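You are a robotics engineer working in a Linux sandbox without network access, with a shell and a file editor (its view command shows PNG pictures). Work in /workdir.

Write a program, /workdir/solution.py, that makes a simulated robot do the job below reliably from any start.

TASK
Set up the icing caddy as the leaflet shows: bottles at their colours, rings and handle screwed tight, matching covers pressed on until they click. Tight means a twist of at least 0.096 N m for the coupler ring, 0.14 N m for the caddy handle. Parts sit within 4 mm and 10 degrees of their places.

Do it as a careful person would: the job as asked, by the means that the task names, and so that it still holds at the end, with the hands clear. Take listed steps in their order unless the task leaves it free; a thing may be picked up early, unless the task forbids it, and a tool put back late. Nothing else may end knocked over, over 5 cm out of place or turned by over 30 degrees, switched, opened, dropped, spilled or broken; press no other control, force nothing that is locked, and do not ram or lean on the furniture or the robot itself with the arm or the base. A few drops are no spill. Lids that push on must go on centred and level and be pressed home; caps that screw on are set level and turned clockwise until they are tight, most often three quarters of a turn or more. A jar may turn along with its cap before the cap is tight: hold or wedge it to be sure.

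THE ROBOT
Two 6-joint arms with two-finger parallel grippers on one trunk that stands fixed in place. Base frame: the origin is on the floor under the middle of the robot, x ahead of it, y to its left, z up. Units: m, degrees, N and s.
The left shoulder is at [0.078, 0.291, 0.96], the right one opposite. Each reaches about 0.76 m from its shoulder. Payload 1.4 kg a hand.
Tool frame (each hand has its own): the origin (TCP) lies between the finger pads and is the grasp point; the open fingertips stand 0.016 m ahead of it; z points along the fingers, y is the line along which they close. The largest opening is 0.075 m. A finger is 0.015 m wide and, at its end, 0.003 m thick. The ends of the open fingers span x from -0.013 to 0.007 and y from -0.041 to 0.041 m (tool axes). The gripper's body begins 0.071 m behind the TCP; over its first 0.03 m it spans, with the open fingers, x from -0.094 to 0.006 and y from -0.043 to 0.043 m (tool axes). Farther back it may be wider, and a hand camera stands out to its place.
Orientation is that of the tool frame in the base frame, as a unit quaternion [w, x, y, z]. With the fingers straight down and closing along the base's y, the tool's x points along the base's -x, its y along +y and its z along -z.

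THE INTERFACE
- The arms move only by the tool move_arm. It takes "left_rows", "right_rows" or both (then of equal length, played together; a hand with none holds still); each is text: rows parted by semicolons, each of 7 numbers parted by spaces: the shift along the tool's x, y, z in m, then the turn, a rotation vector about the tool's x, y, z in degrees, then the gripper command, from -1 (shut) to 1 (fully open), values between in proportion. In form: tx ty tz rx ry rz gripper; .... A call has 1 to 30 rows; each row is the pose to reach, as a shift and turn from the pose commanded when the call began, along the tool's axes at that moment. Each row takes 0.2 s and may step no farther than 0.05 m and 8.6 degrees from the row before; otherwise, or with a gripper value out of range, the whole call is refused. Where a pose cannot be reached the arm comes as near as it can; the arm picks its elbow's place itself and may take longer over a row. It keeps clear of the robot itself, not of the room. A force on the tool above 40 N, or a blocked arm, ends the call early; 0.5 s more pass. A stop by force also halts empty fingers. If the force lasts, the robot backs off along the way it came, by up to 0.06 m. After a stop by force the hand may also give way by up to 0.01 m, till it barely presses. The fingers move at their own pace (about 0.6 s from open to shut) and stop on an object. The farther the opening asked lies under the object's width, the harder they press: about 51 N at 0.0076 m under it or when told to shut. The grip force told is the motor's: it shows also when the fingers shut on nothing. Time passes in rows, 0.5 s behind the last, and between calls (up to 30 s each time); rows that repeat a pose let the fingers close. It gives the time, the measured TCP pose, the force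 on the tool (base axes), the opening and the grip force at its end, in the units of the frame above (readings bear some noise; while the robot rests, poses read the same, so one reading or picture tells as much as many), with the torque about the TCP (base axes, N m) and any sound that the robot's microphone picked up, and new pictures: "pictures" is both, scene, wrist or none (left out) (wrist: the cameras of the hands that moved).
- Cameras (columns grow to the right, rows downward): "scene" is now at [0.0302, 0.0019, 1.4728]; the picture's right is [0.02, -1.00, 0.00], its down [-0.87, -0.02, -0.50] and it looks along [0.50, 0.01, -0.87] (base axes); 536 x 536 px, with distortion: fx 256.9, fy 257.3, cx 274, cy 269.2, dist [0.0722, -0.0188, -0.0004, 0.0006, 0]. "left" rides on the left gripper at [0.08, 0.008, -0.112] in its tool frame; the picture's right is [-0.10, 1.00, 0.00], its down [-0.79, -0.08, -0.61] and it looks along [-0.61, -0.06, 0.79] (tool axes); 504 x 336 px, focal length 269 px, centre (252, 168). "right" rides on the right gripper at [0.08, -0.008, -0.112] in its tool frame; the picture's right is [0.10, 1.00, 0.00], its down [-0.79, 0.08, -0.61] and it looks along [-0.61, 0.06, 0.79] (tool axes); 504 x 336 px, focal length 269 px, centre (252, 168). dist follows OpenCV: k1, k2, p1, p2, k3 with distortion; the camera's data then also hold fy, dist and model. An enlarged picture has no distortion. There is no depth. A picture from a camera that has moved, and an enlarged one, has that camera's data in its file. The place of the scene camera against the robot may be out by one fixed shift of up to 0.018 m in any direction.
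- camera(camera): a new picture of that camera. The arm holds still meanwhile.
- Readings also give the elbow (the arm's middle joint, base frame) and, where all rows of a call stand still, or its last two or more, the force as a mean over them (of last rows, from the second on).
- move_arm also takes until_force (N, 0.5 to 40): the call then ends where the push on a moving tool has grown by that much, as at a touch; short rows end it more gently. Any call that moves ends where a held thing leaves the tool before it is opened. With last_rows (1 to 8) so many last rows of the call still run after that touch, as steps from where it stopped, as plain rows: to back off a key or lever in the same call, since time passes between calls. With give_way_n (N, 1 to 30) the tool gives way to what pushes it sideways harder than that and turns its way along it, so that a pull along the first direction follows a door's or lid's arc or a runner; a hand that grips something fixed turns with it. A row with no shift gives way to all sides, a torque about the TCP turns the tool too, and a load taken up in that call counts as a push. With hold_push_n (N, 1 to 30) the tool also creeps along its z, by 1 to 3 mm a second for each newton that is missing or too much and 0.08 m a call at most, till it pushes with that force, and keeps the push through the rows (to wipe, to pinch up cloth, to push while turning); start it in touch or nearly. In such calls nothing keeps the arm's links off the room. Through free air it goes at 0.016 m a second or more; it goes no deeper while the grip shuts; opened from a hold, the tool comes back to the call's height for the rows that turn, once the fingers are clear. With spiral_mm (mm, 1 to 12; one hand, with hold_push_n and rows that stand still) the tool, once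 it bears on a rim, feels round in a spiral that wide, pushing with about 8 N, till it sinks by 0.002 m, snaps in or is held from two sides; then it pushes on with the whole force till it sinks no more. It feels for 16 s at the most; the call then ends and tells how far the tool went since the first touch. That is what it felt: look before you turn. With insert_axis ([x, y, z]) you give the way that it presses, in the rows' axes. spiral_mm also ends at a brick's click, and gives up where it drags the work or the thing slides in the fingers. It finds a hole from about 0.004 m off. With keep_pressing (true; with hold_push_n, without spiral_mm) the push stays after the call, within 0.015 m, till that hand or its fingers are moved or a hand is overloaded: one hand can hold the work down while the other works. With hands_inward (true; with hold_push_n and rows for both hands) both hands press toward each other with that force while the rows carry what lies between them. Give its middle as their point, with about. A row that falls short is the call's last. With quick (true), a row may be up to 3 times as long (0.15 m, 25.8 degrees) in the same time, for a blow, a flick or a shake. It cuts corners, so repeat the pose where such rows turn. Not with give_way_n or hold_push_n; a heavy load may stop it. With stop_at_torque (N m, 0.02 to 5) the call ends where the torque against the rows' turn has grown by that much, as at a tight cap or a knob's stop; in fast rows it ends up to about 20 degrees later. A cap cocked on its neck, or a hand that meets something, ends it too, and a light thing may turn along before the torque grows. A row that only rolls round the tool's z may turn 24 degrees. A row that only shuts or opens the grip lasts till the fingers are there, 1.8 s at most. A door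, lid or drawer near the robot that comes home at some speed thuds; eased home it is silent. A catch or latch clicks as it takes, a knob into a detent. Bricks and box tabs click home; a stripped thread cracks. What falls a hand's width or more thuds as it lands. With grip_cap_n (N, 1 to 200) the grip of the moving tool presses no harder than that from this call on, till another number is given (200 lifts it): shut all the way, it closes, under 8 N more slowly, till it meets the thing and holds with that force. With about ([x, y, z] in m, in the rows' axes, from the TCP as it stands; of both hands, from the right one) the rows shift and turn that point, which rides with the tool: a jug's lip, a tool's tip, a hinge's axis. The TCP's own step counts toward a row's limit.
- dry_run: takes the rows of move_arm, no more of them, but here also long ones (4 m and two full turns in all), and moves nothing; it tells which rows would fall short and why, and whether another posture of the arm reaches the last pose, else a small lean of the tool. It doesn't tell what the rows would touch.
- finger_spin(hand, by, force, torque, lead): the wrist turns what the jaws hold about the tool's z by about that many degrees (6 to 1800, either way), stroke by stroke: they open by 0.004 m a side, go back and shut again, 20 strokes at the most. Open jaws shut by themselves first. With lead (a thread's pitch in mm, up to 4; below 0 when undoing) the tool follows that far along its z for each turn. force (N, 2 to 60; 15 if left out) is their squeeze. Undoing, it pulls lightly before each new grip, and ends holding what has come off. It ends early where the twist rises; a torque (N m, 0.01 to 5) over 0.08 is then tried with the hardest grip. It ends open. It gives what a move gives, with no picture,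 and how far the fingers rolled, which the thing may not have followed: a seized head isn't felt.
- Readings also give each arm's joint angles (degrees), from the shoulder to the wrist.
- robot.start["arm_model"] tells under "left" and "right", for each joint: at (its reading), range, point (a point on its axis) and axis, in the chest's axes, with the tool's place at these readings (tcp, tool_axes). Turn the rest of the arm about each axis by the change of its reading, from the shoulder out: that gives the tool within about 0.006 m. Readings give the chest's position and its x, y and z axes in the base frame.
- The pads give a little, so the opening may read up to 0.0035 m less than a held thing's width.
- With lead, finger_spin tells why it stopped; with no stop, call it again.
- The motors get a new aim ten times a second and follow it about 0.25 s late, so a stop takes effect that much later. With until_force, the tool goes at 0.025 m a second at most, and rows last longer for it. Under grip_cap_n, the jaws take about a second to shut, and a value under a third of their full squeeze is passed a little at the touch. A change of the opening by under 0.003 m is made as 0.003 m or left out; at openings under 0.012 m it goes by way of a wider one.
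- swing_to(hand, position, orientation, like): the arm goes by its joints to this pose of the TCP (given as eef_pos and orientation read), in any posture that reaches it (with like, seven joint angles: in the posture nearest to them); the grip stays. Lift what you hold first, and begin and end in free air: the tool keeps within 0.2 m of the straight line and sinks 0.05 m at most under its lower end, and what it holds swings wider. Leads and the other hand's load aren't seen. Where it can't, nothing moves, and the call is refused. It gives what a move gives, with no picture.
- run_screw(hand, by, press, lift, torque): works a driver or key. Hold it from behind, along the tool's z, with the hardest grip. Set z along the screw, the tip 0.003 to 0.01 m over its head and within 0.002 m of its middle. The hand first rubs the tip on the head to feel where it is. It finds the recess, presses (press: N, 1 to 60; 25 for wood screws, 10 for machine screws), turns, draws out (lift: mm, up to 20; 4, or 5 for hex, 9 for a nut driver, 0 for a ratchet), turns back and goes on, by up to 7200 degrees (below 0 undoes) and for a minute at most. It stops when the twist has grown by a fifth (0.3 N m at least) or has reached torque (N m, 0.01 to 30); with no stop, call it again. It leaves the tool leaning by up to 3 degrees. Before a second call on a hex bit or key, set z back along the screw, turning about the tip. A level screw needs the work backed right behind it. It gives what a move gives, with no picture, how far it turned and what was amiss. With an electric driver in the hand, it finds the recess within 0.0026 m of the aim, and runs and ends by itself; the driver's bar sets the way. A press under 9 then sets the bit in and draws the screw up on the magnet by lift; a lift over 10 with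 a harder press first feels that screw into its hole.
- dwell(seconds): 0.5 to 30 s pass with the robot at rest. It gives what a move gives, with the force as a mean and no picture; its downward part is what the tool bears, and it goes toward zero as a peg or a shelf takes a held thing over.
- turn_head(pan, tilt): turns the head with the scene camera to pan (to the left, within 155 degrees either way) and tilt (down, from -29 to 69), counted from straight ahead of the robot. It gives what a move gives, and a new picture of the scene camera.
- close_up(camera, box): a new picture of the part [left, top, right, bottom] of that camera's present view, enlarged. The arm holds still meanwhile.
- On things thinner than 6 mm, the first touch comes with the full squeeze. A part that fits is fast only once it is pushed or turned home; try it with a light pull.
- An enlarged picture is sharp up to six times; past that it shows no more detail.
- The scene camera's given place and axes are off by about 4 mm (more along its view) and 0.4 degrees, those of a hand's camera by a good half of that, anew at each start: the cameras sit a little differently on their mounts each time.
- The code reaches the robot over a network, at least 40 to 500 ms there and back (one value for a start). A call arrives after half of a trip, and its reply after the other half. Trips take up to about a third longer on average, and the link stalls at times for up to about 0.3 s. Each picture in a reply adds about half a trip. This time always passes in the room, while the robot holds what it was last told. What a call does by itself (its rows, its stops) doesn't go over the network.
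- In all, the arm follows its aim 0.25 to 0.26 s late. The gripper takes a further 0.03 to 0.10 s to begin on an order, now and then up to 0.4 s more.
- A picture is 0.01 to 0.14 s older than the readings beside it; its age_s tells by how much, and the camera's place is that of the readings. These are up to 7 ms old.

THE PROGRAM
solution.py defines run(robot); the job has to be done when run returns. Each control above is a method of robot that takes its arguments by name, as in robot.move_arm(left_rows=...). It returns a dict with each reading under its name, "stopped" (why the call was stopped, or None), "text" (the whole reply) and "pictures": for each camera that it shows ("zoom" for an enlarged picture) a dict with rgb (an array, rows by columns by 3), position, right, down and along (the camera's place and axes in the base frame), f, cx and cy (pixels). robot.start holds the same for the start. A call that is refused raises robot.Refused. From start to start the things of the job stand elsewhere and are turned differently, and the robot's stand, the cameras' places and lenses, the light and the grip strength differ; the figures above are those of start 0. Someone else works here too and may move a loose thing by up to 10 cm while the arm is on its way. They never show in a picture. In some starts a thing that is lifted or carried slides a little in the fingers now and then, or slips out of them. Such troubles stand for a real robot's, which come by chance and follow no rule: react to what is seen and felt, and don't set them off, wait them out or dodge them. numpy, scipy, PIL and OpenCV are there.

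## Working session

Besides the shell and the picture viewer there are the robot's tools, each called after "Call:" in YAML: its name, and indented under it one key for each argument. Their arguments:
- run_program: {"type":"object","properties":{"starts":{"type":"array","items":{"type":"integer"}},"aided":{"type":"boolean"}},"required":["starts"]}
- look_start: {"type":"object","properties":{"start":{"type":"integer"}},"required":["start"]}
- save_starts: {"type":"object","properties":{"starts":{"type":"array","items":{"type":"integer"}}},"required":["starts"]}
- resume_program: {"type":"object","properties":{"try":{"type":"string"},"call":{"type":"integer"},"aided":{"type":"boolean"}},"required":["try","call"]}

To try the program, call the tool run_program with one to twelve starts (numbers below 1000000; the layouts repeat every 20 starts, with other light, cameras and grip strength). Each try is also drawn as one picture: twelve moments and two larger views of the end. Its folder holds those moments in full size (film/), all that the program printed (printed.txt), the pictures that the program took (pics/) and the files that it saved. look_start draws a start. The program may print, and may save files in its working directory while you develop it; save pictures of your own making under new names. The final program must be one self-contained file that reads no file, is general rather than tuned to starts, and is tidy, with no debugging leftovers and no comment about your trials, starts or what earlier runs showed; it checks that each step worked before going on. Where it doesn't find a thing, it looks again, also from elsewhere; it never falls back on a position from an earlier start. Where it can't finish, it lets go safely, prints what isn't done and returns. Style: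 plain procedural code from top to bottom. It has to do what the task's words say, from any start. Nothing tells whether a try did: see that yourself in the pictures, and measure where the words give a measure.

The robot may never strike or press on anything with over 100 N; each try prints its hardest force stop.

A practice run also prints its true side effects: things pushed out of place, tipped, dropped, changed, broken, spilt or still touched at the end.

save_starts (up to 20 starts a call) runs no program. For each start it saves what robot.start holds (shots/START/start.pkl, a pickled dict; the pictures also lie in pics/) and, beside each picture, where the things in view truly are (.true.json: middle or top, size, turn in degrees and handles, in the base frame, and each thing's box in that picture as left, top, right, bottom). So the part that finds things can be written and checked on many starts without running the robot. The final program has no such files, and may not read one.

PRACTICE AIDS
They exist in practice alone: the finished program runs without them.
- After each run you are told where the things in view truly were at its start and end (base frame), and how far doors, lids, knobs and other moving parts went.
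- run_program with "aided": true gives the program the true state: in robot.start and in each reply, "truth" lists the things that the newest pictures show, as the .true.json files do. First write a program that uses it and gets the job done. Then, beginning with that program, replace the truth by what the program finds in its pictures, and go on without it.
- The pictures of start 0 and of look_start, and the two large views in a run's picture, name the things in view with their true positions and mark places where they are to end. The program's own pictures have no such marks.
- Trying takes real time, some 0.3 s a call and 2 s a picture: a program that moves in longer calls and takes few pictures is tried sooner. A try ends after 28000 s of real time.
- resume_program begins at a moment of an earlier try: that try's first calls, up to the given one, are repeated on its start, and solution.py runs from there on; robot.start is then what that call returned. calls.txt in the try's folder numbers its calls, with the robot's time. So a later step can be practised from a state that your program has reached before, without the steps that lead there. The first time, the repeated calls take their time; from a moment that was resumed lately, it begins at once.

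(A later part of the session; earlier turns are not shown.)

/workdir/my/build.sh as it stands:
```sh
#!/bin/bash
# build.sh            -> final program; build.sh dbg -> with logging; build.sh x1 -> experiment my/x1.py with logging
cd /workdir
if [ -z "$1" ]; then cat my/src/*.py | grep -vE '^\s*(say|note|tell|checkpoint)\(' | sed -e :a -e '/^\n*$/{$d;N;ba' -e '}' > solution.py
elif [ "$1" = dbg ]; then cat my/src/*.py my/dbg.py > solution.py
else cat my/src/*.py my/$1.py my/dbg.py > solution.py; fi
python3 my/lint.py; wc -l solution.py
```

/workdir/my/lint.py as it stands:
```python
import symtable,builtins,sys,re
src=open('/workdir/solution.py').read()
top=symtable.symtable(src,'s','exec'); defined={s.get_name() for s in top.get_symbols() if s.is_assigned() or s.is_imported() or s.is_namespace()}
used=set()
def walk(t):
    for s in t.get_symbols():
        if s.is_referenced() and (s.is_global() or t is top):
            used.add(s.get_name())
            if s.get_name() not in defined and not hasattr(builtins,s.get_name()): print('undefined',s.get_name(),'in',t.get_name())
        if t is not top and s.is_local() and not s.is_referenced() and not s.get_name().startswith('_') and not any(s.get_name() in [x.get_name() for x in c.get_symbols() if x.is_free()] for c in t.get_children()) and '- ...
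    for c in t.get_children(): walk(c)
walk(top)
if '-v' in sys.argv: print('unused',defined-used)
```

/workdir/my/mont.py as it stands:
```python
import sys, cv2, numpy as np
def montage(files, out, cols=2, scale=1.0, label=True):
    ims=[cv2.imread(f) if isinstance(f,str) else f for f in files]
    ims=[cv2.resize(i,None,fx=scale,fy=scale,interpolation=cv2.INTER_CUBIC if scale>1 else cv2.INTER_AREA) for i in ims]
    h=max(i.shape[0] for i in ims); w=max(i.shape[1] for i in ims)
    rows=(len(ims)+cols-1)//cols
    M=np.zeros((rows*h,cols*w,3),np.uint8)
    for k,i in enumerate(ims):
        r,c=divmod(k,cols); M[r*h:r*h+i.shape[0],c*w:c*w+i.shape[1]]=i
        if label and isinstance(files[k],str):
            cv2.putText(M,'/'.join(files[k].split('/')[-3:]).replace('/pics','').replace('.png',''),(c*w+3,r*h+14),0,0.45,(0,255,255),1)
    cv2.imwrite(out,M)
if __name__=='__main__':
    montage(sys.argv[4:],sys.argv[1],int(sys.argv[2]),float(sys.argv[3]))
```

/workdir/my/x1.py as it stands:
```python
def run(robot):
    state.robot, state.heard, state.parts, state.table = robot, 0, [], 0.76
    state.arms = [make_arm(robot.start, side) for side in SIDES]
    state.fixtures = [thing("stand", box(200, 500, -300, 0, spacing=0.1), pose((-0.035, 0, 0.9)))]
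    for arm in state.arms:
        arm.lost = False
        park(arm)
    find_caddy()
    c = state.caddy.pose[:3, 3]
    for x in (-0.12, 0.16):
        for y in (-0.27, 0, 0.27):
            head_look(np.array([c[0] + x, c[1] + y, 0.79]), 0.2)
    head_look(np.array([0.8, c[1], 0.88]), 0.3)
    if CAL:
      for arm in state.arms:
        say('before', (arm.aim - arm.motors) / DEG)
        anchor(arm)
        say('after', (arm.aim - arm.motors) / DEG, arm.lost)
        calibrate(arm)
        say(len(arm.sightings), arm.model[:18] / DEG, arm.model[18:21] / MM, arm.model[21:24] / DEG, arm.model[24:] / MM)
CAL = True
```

Call:
run_program:
  starts: [72,74,92,94,112,114]
  aided: true

```text
start 72: the program ran to its end; ended at 1699 s after 686 calls; force stops 0; side effects: none; picture: runs/039_start72/film.png
truly, at the start (base frame, m): red icing bottle middle [0.425, 0.13, 0.821], turned -90.0 degrees; icing tip middle [0.415, -0.15, 0.785], turned -90.0 degrees; yellow icing bottle middle [0.677, 0.173, 0.782], turned -162.0 degrees; icing tip middle [0.611, -0.231, 0.785], turned 83.0 degrees; green icing bottle middle [0.53, 0.13, 0.821], turned -90.0 degrees; icing tip middle [0.319, -0.307, 0.773], turned -29.0 degrees; blue icing bottle middle [0.425, 0.21, 0.821], turned -90.0 degrees; icing tip middle [0.323, -0.245, 0.773], turned -104.0 degrees; coupler ring middle [0.485, -0.15, 0.774], turned -90.0 degrees; red tip cover middle [0.534, -0.272, 0.781], turned 100.0 degrees; coupler ring middle [0.485, -0.21, 0.774], turned -90.0 degrees; yellow tip cover middle [0.711, -0.218, 0.77], turned -19.0 degrees; coupler ring middle [0.485, -0.27, 0.774], turned -90.0 degrees; green tip cover middle [0.555, -0.33, 0.786], turned -90.0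 degrees; coupler ring middle [0.485, -0.33, 0.774], turned -90.0 degrees; blue tip cover middle [0.555, -0.21, 0.786], turned -90.0 degrees
truly, at the end (base frame, m): red icing bottle middle [0.431, 0.133, 0.821], turned -86.0 degrees; icing tip middle [0.415, -0.15, 0.785], turned -90.0 degrees; yellow icing bottle middle [0.677, 0.173, 0.782], turned -162.0 degrees; icing tip middle [0.611, -0.231, 0.785], turned 83.0 degrees; green icing bottle middle [0.53, 0.13, 0.821], turned -90.0 degrees; icing tip middle [0.319, -0.307, 0.773], turned -29.0 degrees; blue icing bottle middle [0.425, 0.21, 0.821], turned -90.0 degrees; icing tip middle [0.323, -0.245, 0.773], turned -104.0 degrees; tip brush middle [0.531, 0.275, 0.821], turned -75.0 degrees; coupler ring middle [0.485, -0.15, 0.774], turned -90.0 degrees; red tip cover middle [0.534, -0.272, 0.781], turned 100.0 degrees; coupler ring middle [0.485, -0.21, 0.774], turned -90.0 degrees; yellow tip cover middle [0.711, -0.218, 0.77], turned -19.0 degrees; coupler ring middle [0.485, -0.27, 0.774], turned -90.0 degrees; green tip cover middle [0.555, -0.33, 0.786], turned -90.0 degrees; coupler ring middle [0.485, -0.33, 0.774], turned -90.0 degrees
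Not done: brush, bottle at yellow, bottle at red, bottle at blue, bottle at green, tip at red, tip at yellow, tip at green, tip at blue
real time 2220 robot 1710 calls 687 sim 1698.4

start 74: the program ran to its end; ended at 1353 s after 565 calls; force stops 0; side effects: none; picture: runs/039_start74/film.png
truly, at the start (base frame, m): red icing bottle middle [0.293, 0.047, 0.774], turned 104.0 degrees; icing tip middle [0.398, -0.227, 0.785], turned -160.0 degrees; yellow icing bottle middle [0.53, 0.16, 0.821], turned -90.0 degrees; icing tip middle [0.618, -0.256, 0.785], turned -168.0 degrees; green icing bottle middle [0.53, 0.08, 0.821], turned -90.0 degrees; icing tip middle [0.57, -0.324, 0.785], turned -103.0 degrees; blue icing bottle middle [0.283, 0.14, 0.78], turned 90.0 degrees; icing tip middle [0.319, -0.308, 0.773], turned 161.0 degrees; tip brush middle [0.53, 0.23, 0.82], turned -90.0 degrees; coupler ring middle [0.485, -0.2, 0.774], turned -90.0 degrees; red tip cover middle [0.696, -0.26, 0.769], turned 45.0 degrees; coupler ring middle [0.485, -0.26, 0.774], turned -90.0 degrees; yellow tip cover middle [0.604, -0.145, 0.781], turned -55.0 degrees; coupler ring middle [0.485, -0.32, 0.774], turned -90.0 degrees; green tip cover middle [0.555, -0.38, 0.786], turned -90.0 degrees; coupler ring middle [0.485, -0.38, 0.774], turned -90.0 degrees
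truly, at the end (base frame, m): red icing bottle middle [0.516, -0.029, 0.829], turned -90.0 degrees; icing tip middle [0.516, -0.112, 0.893], turned -130.0 degrees; yellow icing bottle middle [0.516, -0.112, 0.829], turned 0.0 degrees; icing tip middle [0.432, -0.113, 0.893], turned -138.0 degrees; green icing bottle middle [0.432, -0.028, 0.829], turned 180.0 degrees; icing tip middle [0.433, -0.029, 0.893], turned -58.0 degrees; blue icing bottle middle [0.432, -0.113, 0.829], turned 90.0 degrees; icing tip middle [0.516, -0.029, 0.893], turned -69.0 degrees; tip brush middle [0.408, -0.07, 0.828], turned -105.0 degrees; coupler ring middle [0.485, -0.2, 0.774], turned -90.0 degrees; red tip cover middle [0.696, -0.26, 0.769], turned 45.0 degrees; coupler ring middle [0.485, -0.26, 0.774], turned -90.0 degrees; yellow tip cover middle [0.603, -0.145, 0.782], turned -154.0 degrees; coupler ring middle [0.485, -0.32, 0.774], turned -90.0 degrees; green tip cover middle [0.555, -0.38, 0.786], turned -90.0 degrees; coupler ring middle [0.485, -0.38, 0.774], turned -90.0 degrees
Done.
real time 2077 robot 1756 calls 566 sim 1352.8

start 92: the program ran to its end; ended at 1510 s after 672 calls; force stops 0; side effects: none; picture: runs/039_start92/film.png
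truly, at the start (base frame, m): red icing bottle middle [0.425, 0.13, 0.821], turned -90.0 degrees; icing tip middle [0.415, -0.15, 0.785], turned -90.0 degrees; yellow icing bottle middle [0.677, 0.173, 0.782], turned -162.0 degrees; icing tip middle [0.611, -0.231, 0.785], turned 83.0 degrees; green icing bottle middle [0.53, 0.13, 0.821], turned -90.0 degrees; icing tip middle [0.319, -0.307, 0.773], turned -29.0 degrees; blue icing bottle middle [0.425, 0.21, 0.821], turned -90.0 degrees; icing tip middle [0.323, -0.245, 0.773], turned -104.0 degrees; coupler ring middle [0.485, -0.15, 0.774], turned -90.0 degrees; red tip cover middle [0.534, -0.272, 0.781], turned 100.0 degrees; coupler ring middle [0.485, -0.21, 0.774], turned -90.0 degrees; yellow tip cover middle [0.711, -0.218, 0.77], turned -19.0 degrees; coupler ring middle [0.485, -0.27, 0.774], turned -90.0 degrees; green tip cover middle [0.555, -0.33, 0.786], turned -90.0 degrees; coupler ring middle [0.485, -0.33, 0.774], turned -90.0 degrees; blue tip cover middle [0.555, -0.21, 0.786], turned -90.0 degrees
truly, at the end (base frame, m): red icing bottle middle [0.425, 0.13, 0.821], turned -90.0 degrees; icing tip middle [0.415, -0.15, 0.785], turned -90.0 degrees; yellow icing bottle middle [0.677, 0.174, 0.781], turned -162.0 degrees; icing tip middle [0.611, -0.231, 0.785], turned 83.0 degrees; green icing bottle middle [0.53, 0.13, 0.821], turned -90.0 degrees; icing tip middle [0.319, -0.307, 0.773], turned -29.0 degrees; blue icing bottle middle [0.425, 0.21, 0.821], turned -90.0 degrees; icing tip middle [0.323, -0.245, 0.773], turned -104.0 degrees; tip brush middle [0.317, -0.149, 0.759], turned -75.0 degrees; coupler ring middle [0.485, -0.15, 0.774], turned -90.0 degrees; red tip cover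 middle [0.534, -0.272, 0.781], turned 100.0 degrees; coupler ring middle [0.485, -0.21, 0.774], turned -90.0 degrees; yellow tip cover middle [0.711, -0.218, 0.77], turned -19.0 degrees; coupler ring middle [0.485, -0.27, 0.774], turned -90.0 degrees; green tip cover middle [0.555, -0.33, 0.786], turned -90.0 degrees; coupler ring middle [0.485, -0.33, 0.774], turned -90.0 degrees
Not done: brush, bottle at yellow, bottle at red, bottle at blue, bottle at green, tip at red, tip at yellow, tip at green, tip at blue
real time 2330 robot 1925 calls 673 sim 1469.1

start 94: the program ran to its end; ended at 1305 s after 512 calls; force stops 0; side effects: none; picture: runs/039_start94/film.png
truly, at the start (base frame, m): red icing bottle middle [0.293, 0.047, 0.774], turned 104.0 degrees; icing tip middle [0.398, -0.227, 0.785], turned -160.0 degrees; yellow icing bottle middle [0.53, 0.16, 0.821], turned -90.0 degrees; icing tip middle [0.618, -0.256, 0.785], turned -168.0 degrees; green icing bottle middle [0.53, 0.08, 0.821], turned -90.0 degrees; icing tip middle [0.57, -0.324, 0.785], turned -103.0 degrees; blue icing bottle middle [0.283, 0.14, 0.78], turned 90.0 degrees; icing tip middle [0.319, -0.308, 0.773], turned 161.0 degrees; tip brush middle [0.53, 0.23, 0.82], turned -90.0 degrees; coupler ring middle [0.485, -0.2, 0.774], turned -90.0 degrees; red tip cover middle [0.696, -0.26, 0.769], turned 45.0 degrees; coupler ring middle [0.485, -0.26, 0.774], turned -90.0 degrees; yellow tip cover middle [0.604, -0.145, 0.781], turned -55.0 degrees; coupler ring middle [0.485, -0.32, 0.774], turned -90.0 degrees; green tip cover middle [0.555, -0.38, 0.786], turned -90.0 degrees; coupler ring middle [0.485, -0.38, 0.774], turned -90.0 degrees
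truly, at the end (base frame, m): red icing bottle middle [0.516, -0.027, 0.829], turned -90.0 degrees; icing tip middle [0.516, -0.112, 0.893], turned -145.0 degrees; yellow icing bottle middle [0.516, -0.112, 0.829], turned 0.0 degrees; icing tip middle [0.432, -0.114, 0.893], turned -165.0 degrees; green icing bottle middle [0.432, -0.028, 0.829], turned 180.0 degrees; icing tip middle [0.431, -0.029, 0.893], turned -74.0 degrees; blue icing bottle middle [0.432, -0.113, 0.829], turned 0.0 degrees; icing tip middle [0.516, -0.027, 0.893], turned -167.0 degrees; tip brush middle [0.407, -0.07, 0.828], turned -106.0 degrees; coupler ring middle [0.485, -0.2, 0.774], turned -90.0 degrees; red tip cover middle [0.696, -0.26, 0.769], turned 45.0 degrees; coupler ring middle [0.485, -0.26, 0.774], turned -90.0 degrees; yellow tip cover middle [0.603, -0.145, 0.781], turned -55.0 degrees; coupler ring middle [0.485, -0.32, 0.774], turned -90.0 degrees; green tip cover middle [0.555, -0.38, 0.786], turned -90.0 degrees; coupler ring middle [0.485, -0.38, 0.774], turned -90.0 degrees
Done.
real time 2494 robot 2022 calls 513 sim 1305.3

start 112: the program ran to its end; ended at 1149 s after 452 calls; force stops 0; side effects: none; picture: runs/039_start112/film.png
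truly, at the start (base frame, m): red icing bottle middle [0.425, 0.13, 0.821], turned -90.0 degrees; icing tip middle [0.415, -0.15, 0.785], turned -90.0 degrees; yellow icing bottle middle [0.677, 0.173, 0.782], turned -162.0 degrees; icing tip middle [0.611, -0.231, 0.785], turned 83.0 degrees; green icing bottle middle [0.53, 0.13, 0.821], turned -90.0 degrees; icing tip middle [0.319, -0.307, 0.773], turned -29.0 degrees; blue icing bottle middle [0.425, 0.21, 0.821], turned -90.0 degrees; icing tip middle [0.323, -0.245, 0.773], turned -104.0 degrees; coupler ring middle [0.485, -0.15, 0.774], turned -90.0 degrees; red tip cover middle [0.534, -0.272, 0.781], turned 100.0 degrees; coupler ring middle [0.485, -0.21, 0.774], turned -90.0 degrees; yellow tip cover middle [0.711, -0.218, 0.77], turned -19.0 degrees; coupler ring middle [0.485, -0.27, 0.774], turned -90.0 degrees; green tip cover middle [0.555, -0.33, 0.786], turned -90.0 degrees; coupler ring middle [0.485, -0.33, 0.774], turned -90.0 degrees; blue tip cover middle [0.555, -0.21, 0.786], turned -90.0 degrees
truly, at the end (base frame, m): red icing bottle middle [0.516, 0.023, 0.829], turned -90.0 degrees; icing tip middle [0.433, -0.062, 0.893], turned -93.0 degrees; yellow icing bottle middle [0.516, -0.062, 0.829], turned -90.0 degrees; icing tip middle [0.433, 0.022, 0.893], turned 112.0 degrees; green icing bottle middle [0.432, 0.022, 0.829], turned 180.0 degrees; icing tip middle [0.516, 0.023, 0.893], turned 1.0 degrees; blue icing bottle middle [0.433, -0.063, 0.829], turned 179.0 degrees; icing tip middle [0.516, -0.062, 0.893], turned -75.0 degrees; tip brush middle [0.407, -0.02, 0.828], turned -106.0 degrees; coupler ring middle [0.485, -0.15, 0.774], turned -90.0 degrees; red tip cover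 middle [0.534, -0.272, 0.782], turned -159.0 degrees; coupler ring middle [0.481, -0.214, 0.774], turned -92.0 degrees; yellow tip cover middle [0.711, -0.218, 0.77], turned -19.0 degrees; coupler ring middle [0.485, -0.27, 0.774], turned -90.0 degrees; green tip cover middle [0.555, -0.33, 0.786], turned -90.0 degrees; coupler ring middle [0.485, -0.33, 0.774], turned -90.0 degrees
Done.
real time 1877 robot 1555 calls 453 sim 1148.7

start 114: the program ran to its end; ended at 1211 s after 495 calls; force stops 0; side effects: none; picture: runs/039_start114/film.png
truly, at the start (base frame, m): red icing bottle middle [0.293, 0.047, 0.774], turned 104.0 degrees; icing tip middle [0.398, -0.227, 0.785], turned -160.0 degrees; yellow icing bottle middle [0.53, 0.16, 0.821], turned -90.0 degrees; icing tip middle [0.618, -0.256, 0.785], turned -168.0 degrees; green icing bottle middle [0.53, 0.08, 0.821], turned -90.0 degrees; icing tip middle [0.57, -0.324, 0.785], turned -103.0 degrees; blue icing bottle middle [0.283, 0.14, 0.78], turned 90.0 degrees; icing tip middle [0.319, -0.308, 0.773], turned 161.0 degrees; tip brush middle [0.53, 0.23, 0.82], turned -90.0 degrees; coupler ring middle [0.485, -0.2, 0.774], turned -90.0 degrees; red tip cover middle [0.696, -0.26, 0.769], turned 45.0 degrees; coupler ring middle [0.485, -0.26, 0.774], turned -90.0 degrees; yellow tip cover middle [0.604, -0.145, 0.781], turned -55.0 degrees; coupler ring middle [0.485, -0.32, 0.774], turned -90.0 degrees; green tip cover middle [0.555, -0.38, 0.786], turned -90.0 degrees; coupler ring middle [0.485, -0.38, 0.774], turned -90.0 degrees
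truly, at the end (base frame, m): red icing bottle middle [0.516, -0.027, 0.829], turned -90.0 degrees; icing tip middle [0.517, -0.112, 0.893], turned -128.0 degrees; yellow icing bottle middle [0.517, -0.112, 0.829], turned 0.0 degrees; icing tip middle [0.432, -0.113, 0.893], turned -139.0 degrees; green icing bottle middle [0.432, -0.028, 0.829], turned 180.0 degrees; icing tip middle [0.433, -0.028, 0.893], turned -59.0 degrees; blue icing bottle middle [0.432, -0.113, 0.829], turned 0.0 degrees; icing tip middle [0.516, -0.027, 0.893], turned -153.0 degrees; tip brush middle [0.408, -0.07, 0.828], turned -106.0 degrees; coupler ring middle [0.485, -0.2, 0.774], turned -90.0 degrees; red tip cover middle [0.696, -0.26, 0.769], turned 45.0 degrees; coupler ring middle [0.485, -0.26, 0.774], turned -90.0 degrees; yellow tip cover middle [0.603, -0.145, 0.782], turned 115.0 degrees; coupler ring middle [0.485, -0.32, 0.774], turned -90.0 degrees; green tip cover middle [0.555, -0.38, 0.786], turned -90.0 degrees; coupler ring middle [0.485, -0.38, 0.774], turned -90.0 degrees
Done.
real time 1893 robot 1609 calls 496 sim 1210.7
```

```bash
cd /workdir; cp -r runs/039_start72/say.txt tmp/say_039_72.txt; for s in 72 92; do echo == $s; grep -vE "  caddy|ALL" runs/039_start$s/say.txt | cut -c1-170 | head -120; done
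```

```text
== 72
[15] search red bottle 0.66 (array([0.41, 0.13, 0.78]), np.float64(0.0))
[15] search yellow bottle 0.56 (array([0.61, 0.16, 0.78]), np.float64(82.0))
[15] search green bottle 0.68 (array([0.52, 0.13, 0.78]), np.float64(0.0))
[15] search blue bottle 0.6 (array([0.41, 0.21, 0.78]), np.float64(0.0))
[15] search red cover 0.69 (array([ 0.52, -0.25,  0.79]), np.float64(87.0))
[15] search yellow cover 0.78 (array([ 0.7 , -0.23,  0.78]), np.float64(90.0))
[15] search green cover 0.73 (array([ 0.55, -0.33,  0.78]), np.float64(0.0))
[15] search blue cover 0.74 (array([ 0.55, -0.21,  0.78]), np.float64(0.0))
[15] search handle 0.67 (array([0.41, 0.28, 0.78]), np.float64(0.0))
[15] search brush 0.55 (array([0.53, 0.29, 0.78]), np.float64(0.0))
[15] search tip 0.5 (array([ 0.31, -0.3 ,  0.76]), np.float64(0.0))
[15] search tip 0.47 (array([ 0.31, -0.24,  0.76]), np.float64(0.0))
[15] search tip 0.4 (array([ 0.49, -0.27,  0.79]), np.float64(108.0))
[15] search tip 0.44 (array([ 0.49, -0.21,  0.79]), np.float64(109.0))
[15] search ring 0.58 (array([ 0.48, -0.15,  0.78]), np.float64(0.0))
[15] search ring 0.57 (array([ 0.48, -0.33,  0.78]), np.float64(0.0))
[15] search ring 0.52 (array([ 0.48, -0.27,  0.78]), np.float64(0.0))
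[15] search ring 0.5 (array([ 0.48, -0.21,  0.78]), np.float64(0.0))
=== CHECKPOINT 72 brush None t 225
[77] check tip 0.23 0.32
[77] check tip 0.24 0.31
[84] search tip 0.52 (array([ 0.6 , -0.23,  0.78]), np.float64(0.0))
[84] search tip 0.37 (array([ 0.49, -0.21,  0.79]), np.float64(109.0))
[84] PLAN brush left 30 3.1 1 [ -2.  34.  95.  23.  74. -29.] [ 43.  30. 100.  18.  89.  -2.]
[87]   part brush 0.36 99 [-4.01 -3.47 -0.95] [ 0.   -0.01  0.  ]
Setback: the brush is not where it was.
=== CHECKPOINT 87 brush None t 251
[94] check tip 0.25 0.33
[101] search brush 0.49 (array([0.5 , 0.27, 0.78]), np.float64(77.0))
[101] search tip 0.37 (array([ 0.49, -0.21,  0.79]), np.float64(109.0))
[101] PLAN brush left 70 9.2 1 [-12.  69.  42.  67.  60.   9.] [ 63.  52.  77.  59. 159.  99.]
[105]   part brush 0.19 86 [-2.55  6.95 -2.08] [-1.22  1.12  2.28]
Setback: the brush is not where it was.
=== CHECKPOINT 105 brush None t 280
[112] check tip 0.23 0.33
[119] search brush 0.5 (array([0.5 , 0.27, 0.78]), np.float64(76.0))
[119] search tip 0.37 (array([ 0.49, -0.21,  0.79]), np.float64(109.0))
[119] PLAN brush left 70 10.7 1 [-12.  68.  43.  67.  60.   9.] [ 63.  52.  77.  59. 159.  99.]
[123]   part brush 0.19 88 [-4.21  7.67 -2.67] [-1.24  0.96  2.6 ]
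Setback: the brush is not where it was.
=== CHECKPOINT 123 brush None t 308
[130] check tip 0.23 0.31
[137] search brush 0.5 (array([0.5 , 0.27, 0.78]), np.float64(76.0))
[137] search tip 0.38 (array([ 0.49, -0.21,  0.79]), np.float64(109.0))
[137] PLAN brush left 70 12.2 1 [-12.  68.  43.  67.  60.   9.] [ 63.  52.  77.  59. 159.  99.]
[141]   part brush 0.2 88 [-3.63  7.65 -2.56] [-1.05  0.71  2.43]
Setback: the brush is not where it was.
=== CHECKPOINT 141 brush None t 337
[148] check tip 0.24 0.33
[155] search brush 0.5 (array([0.5 , 0.27, 0.78]), np.float64(76.0))
[155] search tip 0.38 (array([ 0.49, -0.21,  0.79]), np.float64(109.0))
[155] PLAN brush left 70 13.6 1 [-12.  68.  44.  66.  60.   9.] [ 63.  52.  77.  59. 159.  99.]
[159]   part brush 0.18 93 [-5.74  8.66 -3.54] [-1.16  1.05  2.06]
Setback: the brush is not where it was.
=== CHECKPOINT 159 brush None t 366
[166] check tip 0.22 0.32
[173] search brush 0.49 (array([0.5 , 0.27, 0.78]), np.float64(76.0))
[173] search tip 0.39 (array([ 0.49, -0.21,  0.79]), np.float64(109.0))
[173] PLAN brush left 90 14.1 2 [ 0. 52. 68. 47. 96. 29.] [56. 49. 81. 49. 89. -4.]
[177]   part brush 0.36 91 [ 1.16 -0.28 -0.69] [-0.02 -0.01  0.09]
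Setback: the brush is not where it was.
=== CHECKPOINT 177 brush None t 396
[184] check tip 0.25 0.34
[191] search brush 0.4 (array([0.61, 0.32, 0.78]), np.float64(89.0))
[191] search tip 0.39 (array([ 0.49, -0.21,  0.79]), np.float64(109.0))
[191] PLAN brush left -90 17.3 2 [-7. 66. 47. 63. 75. 16.] [ 58.  44.  90.  45.  90. -32.]
[195]   part brush 0.32 104 [-0.64  9.1   0.22] [ 0.33 -0.72  1.78]
Setback: the brush is not where it was.
=== CHECKPOINT 195 brush None t 427
[203] check tip 0.21 0.32
[210] search brush 0.42 (array([0.57, 0.3 , 0.79]), np.float64(93.0))
[210] search tip 0.39 (array([ 0.49, -0.21,  0.79]), np.float64(109.0))
[210] SHOVE brush 10.6 [(9.5, 5.8, 'left', [28.0, -49.0], 21, -10), (8.8, 10.2, 'left', [-30.0, 53.0], 21, -10)]
[213]   part brush 0.19 65 [ 2.08 -6.09  2.38] [ 1.26 -2.28 -5.  ]
Setback: the brush is not where it was.
=== CHECKPOINT 213 brush None t 461
[219] check tip 0.24 0.33
[226] search brush 0.4 (array([0.53, 0.29, 0.78]), np.float64(89.0))
[226] search tip 0.39 (array([ 0.49, -0.21,  0.79]), np.float64(109.0))
[226] PLAN brush left 110 16.0 2 [-1. 57. 62. 40. 97. 20.] [62. 50. 78. 30. 90.  2.]
[230]   part brush 0.19 96 [ 2.16 -8.67 -0.32] [-0.45  1.03  1.15]
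Setback: the brush is not where it was.
=== CHECKPOINT 230 brush None t 489
[238] check tip 0.24 0.33
[245] search brush 0.41 (array([0.47, 0.06, 0.82]), np.float64(94.0))
[245] search tip 0.39 (array([ 0.49, -0.21,  0.79]), np.float64(109.0))
[245] PLAN brush right -50 7.3 1 [ 57.  50.  75.  37. 134.  46.] [ 61.  46.  93.  41. 139. -88.]
[249]   part brush 0.44 107 [ 0.61 12.22 -0.61] [-0.11 -0.09  1.23]
[251]   reach 1 [-0.74 -0.08 -1.08] 0.31
[252]   width 0.0 9.6
Setback: the fingers did not get the brush.
=== CHECKPOINT 252 brush None t 534
[261] check tip 0.29 0.36
[267] search tip 0.38 (array([ 0.49, -0.21,  0.79]), np.float64(109.0))
[267] PLAN brush left -50 6.9 1 [ 44.  21. 128. -11. 121.  32.] [ 64.  53.  79.  52. 139. -83.]
[271]   part brush 0.36 99 [-3.11  9.71 -5.76] [-0.45 -0.27  2.78]
Setback: the brush is not where it was.
=== CHECKPOINT 271 brush None t 568
[278] check tip 0.22 0.31
[285] search brush 0.37 False
[285] search tip 0.39 (array([ 0.49, -0.21,  0.79]), np.float64(109.0))
[286]   seat 0.74 455 [ 0.15 -0.01 -0.2 ]
[286]   sits scene 0.13 73 [ 0.01 -0.32  0.01] 0.0
[289] around brush 0.46
[293] around brush 0.47
[296] around brush 0.47
[299] around brush 0.64
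[299] PLAN brush left -70 15.7 2 [ -2.  52.  70.  46. 101.  45.] [ 61.  47.  83.  30.  80. -28.]
[306]   part brush 0.34 92 [-6.67  9.13  1.66] [ 0.74 -0.5   1.52]
Setback: the brush is not where it was.
=== CHECKPOINT 306 brush None t 654
[313] check tip 0.21 0.29
[320] search brush 0.38 False
[320] search tip 0.38 (array([ 0.49, -0.21,  0.79]), np.float64(109.0))
[321]   seat 0.74 455 [ 0.16 -0.02 -0.21]
[321]   sits scene 0.15 73 [ 0.36 -0.29  0.2 ] 0.3
[324] around brush 0.33
[328] around brush 0.46
[331] around brush 0.46
[334] around brush 0.64
== 92
[15] search red bottle 0.7 (array([0.43, 0.13, 0.78]), np.float64(0.0))
[15] search yellow bottle 0.59 (array([0.62, 0.16, 0.8 ]), np.float64(82.0))
[15] search green bottle 0.69 (array([0.54, 0.13, 0.78]), np.float64(0.0))
[15] search blue bottle 0.62 (array([0.43, 0.21, 0.78]), np.float64(0.0))
[15] search red cover 0.7 (array([ 0.54, -0.25,  0.79]), np.float64(88.0))
[15] search yellow cover 0.79 (array([ 0.71, -0.23,  0.78]), np.float64(90.0))
[15] search green cover 0.8 (array([ 0.56, -0.33,  0.78]), np.float64(0.0))
[15] search blue cover 0.74 (array([ 0.56, -0.21,  0.78]), np.float64(0.0))
[15] search handle 0.62 (array([0.43, 0.28, 0.78]), np.float64(0.0))
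[15] search brush 0.48 (array([0.55, 0.29, 0.78]), np.float64(0.0))
[15] search tip 0.62 (array([ 0.62, -0.23,  0.78]), np.float64(0.0))
[15] search tip 0.62 (array([ 0.33, -0.3 ,  0.77]), np.float64(0.0))
[15] search tip 0.59 (array([ 0.33, -0.24,  0.77]), np.float64(0.0))
[15] search tip 0.53 (array([ 0.42, -0.15,  0.78]), np.float64(0.0))
[15] search ring 0.64 (array([ 0.49, -0.27,  0.78]), np.float64(0.0))
[15] search ring 0.61 (array([ 0.49, -0.15,  0.78]), np.float64(0.0))
[15] search ring 0.59 (array([ 0.49, -0.21,  0.78]), np.float64(0.0))
[15] search ring 0.59 (array([ 0.49, -0.33,  0.78]), np.float64(0.0))
=== CHECKPOINT 75 brush None t 224
[81] PLAN brush left 30 3.1 1 [ -1.  35.  95.  23.  75. -28.] [ 43.  31. 100.  18.  89.  -2.]
[84]   part brush 0.45 105 [ -5.42 -12.07   3.54] [-0.17  0.16  0.  ]
[86]   reach 1 [ 0.89 -0.82  0.41] 0.17
[87]   width 7.7 9.6
[91]   held 0.73 97 [10.88 -1.38  1.88] [-0.89 10.48  0.58]
[91]   seat 0.76 315 [-0.27 -1.84  1.37]
[93]   reach 1 [-0.49  0.39 -0.57] 0.19
[94]   held 0.63 97 [-0.09  0.04  0.11] [ 0.09 -0.17 -0.05]
[94]   seat 0.75 305 [ 0.17 -1.45  1.25]
[96]   reach 1 [-0.02 -0.74 -0.43] 0.21
[97]   lower 18.5 0 [ 2.02 -0.76 22.62]
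[98]   lower 29.5 0 [ 0.23  2.19 28.71]
[99]   lower 29.5 0 [ 0.26  1.45 30.13]
[100]   held 0.64 100 [-0.11 -0.08 -0.08] [ 0.1  -0.19 -0.08]
[100]   seat 0.75 301 [-0.53 -1.91  1.11]
[102]   reach 1 [ 1.   -0.53  0.32] 0.26
[103]   held 0.7 95 [-5.45 -0.24 -2.99] [ 0.22 -0.59 -0.26]
[103]   seat 0.76 313 [ 0.04 -1.55  1.71]
[105]   reach 1 [ 0.31  0.46 -0.43] 0.52
[106]   lower 18.5 0 [ 0.55 -0.9  25.22]
[107]   lower 29.5 0 [ 0.57 -1.31 31.14]
[108]   lower 29.5 0 [ 0.4   0.14 30.2 ]
[109]   held 0.7 94 [ 0.2   0.03 -0.41] [-0.05 -0.15  0.04]
[109]   seat 0.77 319 [-0.6  -1.85  1.52]
[112]   reach 2 [0.93 0.33 0.47] 0.29
[113]   held 0.67 96 [ 0.41 -0.2  -0.24] [-0.21 -0.44  0.15]
[113]   seat 0.77 308 [ 0.18 -1.31  1.19]
[115]   reach 1 [-0.1  -0.16 -0.64] 0.23
[116]   lower 18.5 0 [ 2.08 -2.42 28.18]
[117]   lower 29.5 0 [ 0.6  -0.79 30.01]
[118]   lower 29.5 0 [-0.21 -0.07 29.63]
[119]   held 0.69 96 [ 0.44  0.01 -0.65] [-0.05  0.08  0.04]
[119]   seat 0.76 311 [-0.33 -1.92  1.46]
[120]   reach 0 [-0.92  0.16 -0.33] 0.38
[121]   held 0.68 95 [ 0.17  0.03 -0.53] [-0.05 -0.13  0.05]
[121]   seat 0.76 320 [ 0.32 -1.31  1.45]
[123]   reach 1 [ 0.3  -0.91 -0.32] 0.31
[124]   lower 18.5 0 [ 4.29 -2.79 28.22]
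[125]   lower 29.5 0 [ 1.23 -0.4  29.63]
[126]   lower 29.5 0 [-0.02  1.29 29.14]
[127]   held 0.72 97 [ 0.35 -0.03 -0.45] [-0.01  0.09  0.  ]
[127]   seat 0.75 324 [-0.37 -1.79  1.3 ]
[129]   reach 1 [-0.25 -0.38  0.57] 0.13
[130]   held 0.71 95 [ 0.18 -0.    0.02] [ 0.01 -0.35 -0.  ]
[130]   seat 0.77 317 [-0.57 -1.87  1.67]
[132]   reach 1 [-0.31  0.49 -0.65] 0.38
[133]   lower 18.5 0 [ 2.88 -2.08 28.19]
[134]   lower 29.5 0 [-0.75  1.58 28.83]
[135]   lower 29.5 0 [ 0.26 -0.29 29.34]
[136]   held 0.69 99 [ 0.26  0.01 -0.53] [-0.02  0.41  0.03]
[136]   seat 0.76 317 [-0.6  -1.92  1.64]
[137]   reach 0 [0.05 0.03 0.06] 0.17
[138]   held 0.71 98 [ 0.13 -0.01 -0.2 ] [-0.02 -0.17  0.03]
[138]   seat 0.75 331 [-0.03 -1.59  1.39]
[139]   reach 0 [-0.04 -0.58 -0.84] 0.34
[140]   lower 18.5 0 [ 0.16 -0.37 19.56]
[141]   lower 0.0 1.5 [ 3.23 -3.95 10.  ]
[142]   lower 0.0 4 [ 3.35 -3.79  8.  ]
[143]   lower 29.5 0 [ 0.31  0.74 30.55]
[144]   lower 29.5 0 [ 0.93  0.5  30.02]
[145]   held 0.72 98 [ 1.58  0.11 -1.24] [-0.02  3.05  0.06]
[145]   seat 0.74 329 [-0.12 -1.72  1.16]
[147]   reach 1 [-0.64 -0.22  0.74] 0.23
[148]   held 0.67 96 [ 0.26  0.06 -0.62] [-0.08  0.62  0.1 ]
[148]   seat 0.75 290 [-0.43 -1.83  1.18]
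[151]   reach 2 [ 1.21 -1.44  1.41] 0.6
[152]   lower 18.5 0 [ 5.   -4.8  29.64]
[153]   lower 29.5 0 [ 3.55 -2.37 30.5 ]
[154]   lower 29.5 0 [ 1.42 -0.68 30.29]
Setback: the brush does not go on its seat.
=== CHECKPOINT 154 brush None t 462
[157]   held 0.73 98 [ 0.33  0.01 -0.3 ] [-0.07  1.83  0.09]
[160]   reach 2 [-0.36  0.07  0.85] 0.82
[161]   put [0.05 0.83 3.22]
[171] check brush 0.26 0.89
[179] search brush 0.58 (array([0.28, 0.22, 0.77]), np.float64(87.0))
[179] PLAN brush left -90 16.0 2 [ 14.  19. 137.  35.  81. -45.] [ 68.  63.  54.  62.  89. -52.]
[183]   part brush 0.59 129 [-2.09 -1.81 -0.06] [-0.96 -0.48 -2.01]
[184]   reach 0 [ 0.95 -0.71 -0.01] 0.29
[185]   width 8.3 9.6
[188]   held 0.44 67 [-0.39 -0.91 -0.06] [ 0.22 -0.21 -0.07]
[190]   reach 1 [-0.13 -0.59  0.96] 0.12
[191]   put [ 0.01 -1.17  6.67]
=== CHECKPOINT 195 brush None t 556
[203] PLAN brush right 60 6.7 1 [ 46.  51.  91.  64.  97. -14.] [ 25.  22. 131. -23.  49. -31.]
[207]   part brush 0.55 123 [-0.71  2.01 -0.71] [-0.12  0.1  -0.92]
[208]   reach 0 [-0.95 -0.49 -0.02] 0.11
[209]   width 9.0 9.6
[213]   held 0.68 67 [-5.36 -0.32 -9.3 ] [-0.18 -3.85  0.4 ]
[213]   seat 0.72 232 [-0.82  0.63 -0.76]
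[216]   reach 2 [ 0.35 -2.13  2.58] 1.45
[217]   held 0.63 68 [ 0.59  0.1  -0.41] [-0.08  0.51  0.11]
[217]   seat 0.73 268 [-1.18  1.72 -1.27]
Setback: something is in the way of the right hand.
=== CHECKPOINT 218 brush None t 609
[222]   held 0.63 69 [-1.07 -0.12  0.73] [ 0.15 -0.54 -0.19]
[224]   reach 1 [ 0.33 -0.69  0.79] 0.15
[225]   put [-3.09 -1.28  4.35]
[237] PLAN brush right 60 8.3 1 [ 24.  42. 110.  55.  93.  -6.] [ 25.  22. 131. -23.  49. -31.]
[241]   part brush 0.6 125 [-1.85 -1.06  0.59] [-0.8   1.39 -0.76]
[243]   reach 1 [ 0.57  0.84 -0.5 ] 0.17
```

```bash
cd /workdir && for s in runs/039_*; do echo $s; cat $s/say.txt | grep -E "Setback|STOP|EXCEPTION" | sed -E 's/\[[0-9]+\]//' | cut -c1-100 | sort | uniq -c | sort -rn; done
```

```text
runs/039_start112
      1 Setback: the tip is not where it was.
      1 Setback: the fingers did not get the tip.
runs/039_start114
      1 Setback: the blue bottle is not where it was.
runs/039_start72
     19 Setback: the brush is not where it was.
      1 Setback: the fingers did not get the brush.
runs/039_start74
      1 Setback: the red bottle lies badly in the fingers.
      1 Setback: the blue bottle is not where it was.
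runs/039_start92
     10 Setback: neither a grip nor a push reaches the brush.
      6 Setback: the brush is not where it was.
      1 Setback: the brush lies badly in the fingers.
      1 Setback: the brush does not go on its seat.
      1 Setback: something is in the way of the right hand.
runs/039_start94
      1 Setback: the tip is not where it was.
```

```bash
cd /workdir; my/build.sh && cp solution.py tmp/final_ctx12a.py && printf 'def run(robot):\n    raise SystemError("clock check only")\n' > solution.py
```

```text
2071 solution.py
```

Call:
run_program:
  starts: [0]
  aided: true

```text
start 0: the program crashed; ended at 0 s after 0 calls; force stops 0; side effects: none; picture: runs/040_start0/film.png
truly, at the start (base frame, m): red icing bottle middle [0.289, 0.105, 0.774], turned -170.0 degrees; icing tip middle [0.4, -0.177, 0.785], turned 156.0 degrees; yellow icing bottle middle [0.53, 0.21, 0.821], turned -90.0 degrees; icing tip middle [0.638, -0.114, 0.773], turned 88.0 degrees; green icing bottle middle [0.53, 0.13, 0.821], turned -90.0 degrees; icing tip middle [0.321, -0.237, 0.773], turned 104.0 degrees; blue icing bottle middle [0.335, 0.194, 0.809], turned 139.0 degrees; icing tip middle [0.32, -0.324, 0.773], turned 49.0 degrees; coupler ring middle [0.485, -0.15, 0.774], turned -90.0 degrees; red tip cover middle [0.602, -0.302, 0.781], turned 0.0 degrees; coupler ring middle [0.494, -0.2, 0.774], turned 175.0 degrees; yellow tip cover middle [0.586, -0.16, 0.781], turned 103.0 degrees; coupler ring middle [0.485, -0.27, 0.774], turned -90.0 degrees; green tip cover middle [0.555, -0.33, 0.786], turned -90.0 degrees; coupler ring middle [0.485, -0.33, 0.774], turned -90.0 degrees; blue tip cover middle [0.687, -0.223, 0.769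], turned 177.0 degrees
truly, at the end (base frame, m): red icing bottle middle [0.289, 0.105, 0.774], turned -170.0 degrees; icing tip middle [0.4, -0.177, 0.785], turned 156.0 degrees; yellow icing bottle middle [0.53, 0.21, 0.821], turned -90.0 degrees; icing tip middle [0.638, -0.114, 0.773], turned 88.0 degrees; green icing bottle middle [0.53, 0.13, 0.821], turned -90.0 degrees; icing tip middle [0.321, -0.237, 0.773], turned 104.0 degrees; blue icing bottle middle [0.335, 0.194, 0.809], turned 139.0 degrees; icing tip middle [0.32, -0.324, 0.773], turned 49.0 degrees; coupler ring middle [0.485, -0.15, 0.774], turned -90.0 degrees; red tip cover middle [0.602, -0.302, 0.781], turned 0.0 degrees; coupler ring middle [0.494, -0.2, 0.774], turned 175.0 degrees; yellow tip cover middle [0.586, -0.16, 0.781], turned 103.0 degrees; coupler ring middle [0.485, -0.27, 0.774], turned -90.0 degrees; green tip cover middle [0.555, -0.33, 0.786], turned -90.0 degrees; coupler ring middle [0.485, -0.33, 0.774], turned -90.0 degrees; blue tip cover middle [0.687, -0.223, 0.769], turned 177.0 degrees
Traceback (most recent call last):
  File "solution.py", line 2, in run
    raise SystemError("clock check only")
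SystemError: clock check only
```

```bash
cd /workdir && cp tmp/final_ctx12a.py solution.py; ls runs/039_start72/dbg | head -5; ls runs/039_start92/dbg | head -5; ls runs/039_start112/dbg | head -3; python3 my/mont.py tmp/m.png 3 0.7 runs/039_start72/dbg/0087_part.jpg runs/039_start92/dbg/0084_part.jpg $(ls runs/039_start112/dbg/*part.jpg | head -1) runs/039_start92/dbg/0091_seat.jpg runs/039_start92/dbg/0094_seat.jpg runs/039_start92/dbg/0103_seat.jpg
```

```text
0087_part.jpg
0087_part.pkl
0105_part.jpg
0105_part.pkl
0123_part.jpg
0084_part.jpg
0084_part.pkl
0091_seat.jpg
0091_seat.pkl
0094_seat.jpg
0086_part.jpg
0086_part.pkl
0092_seat.jpg
```

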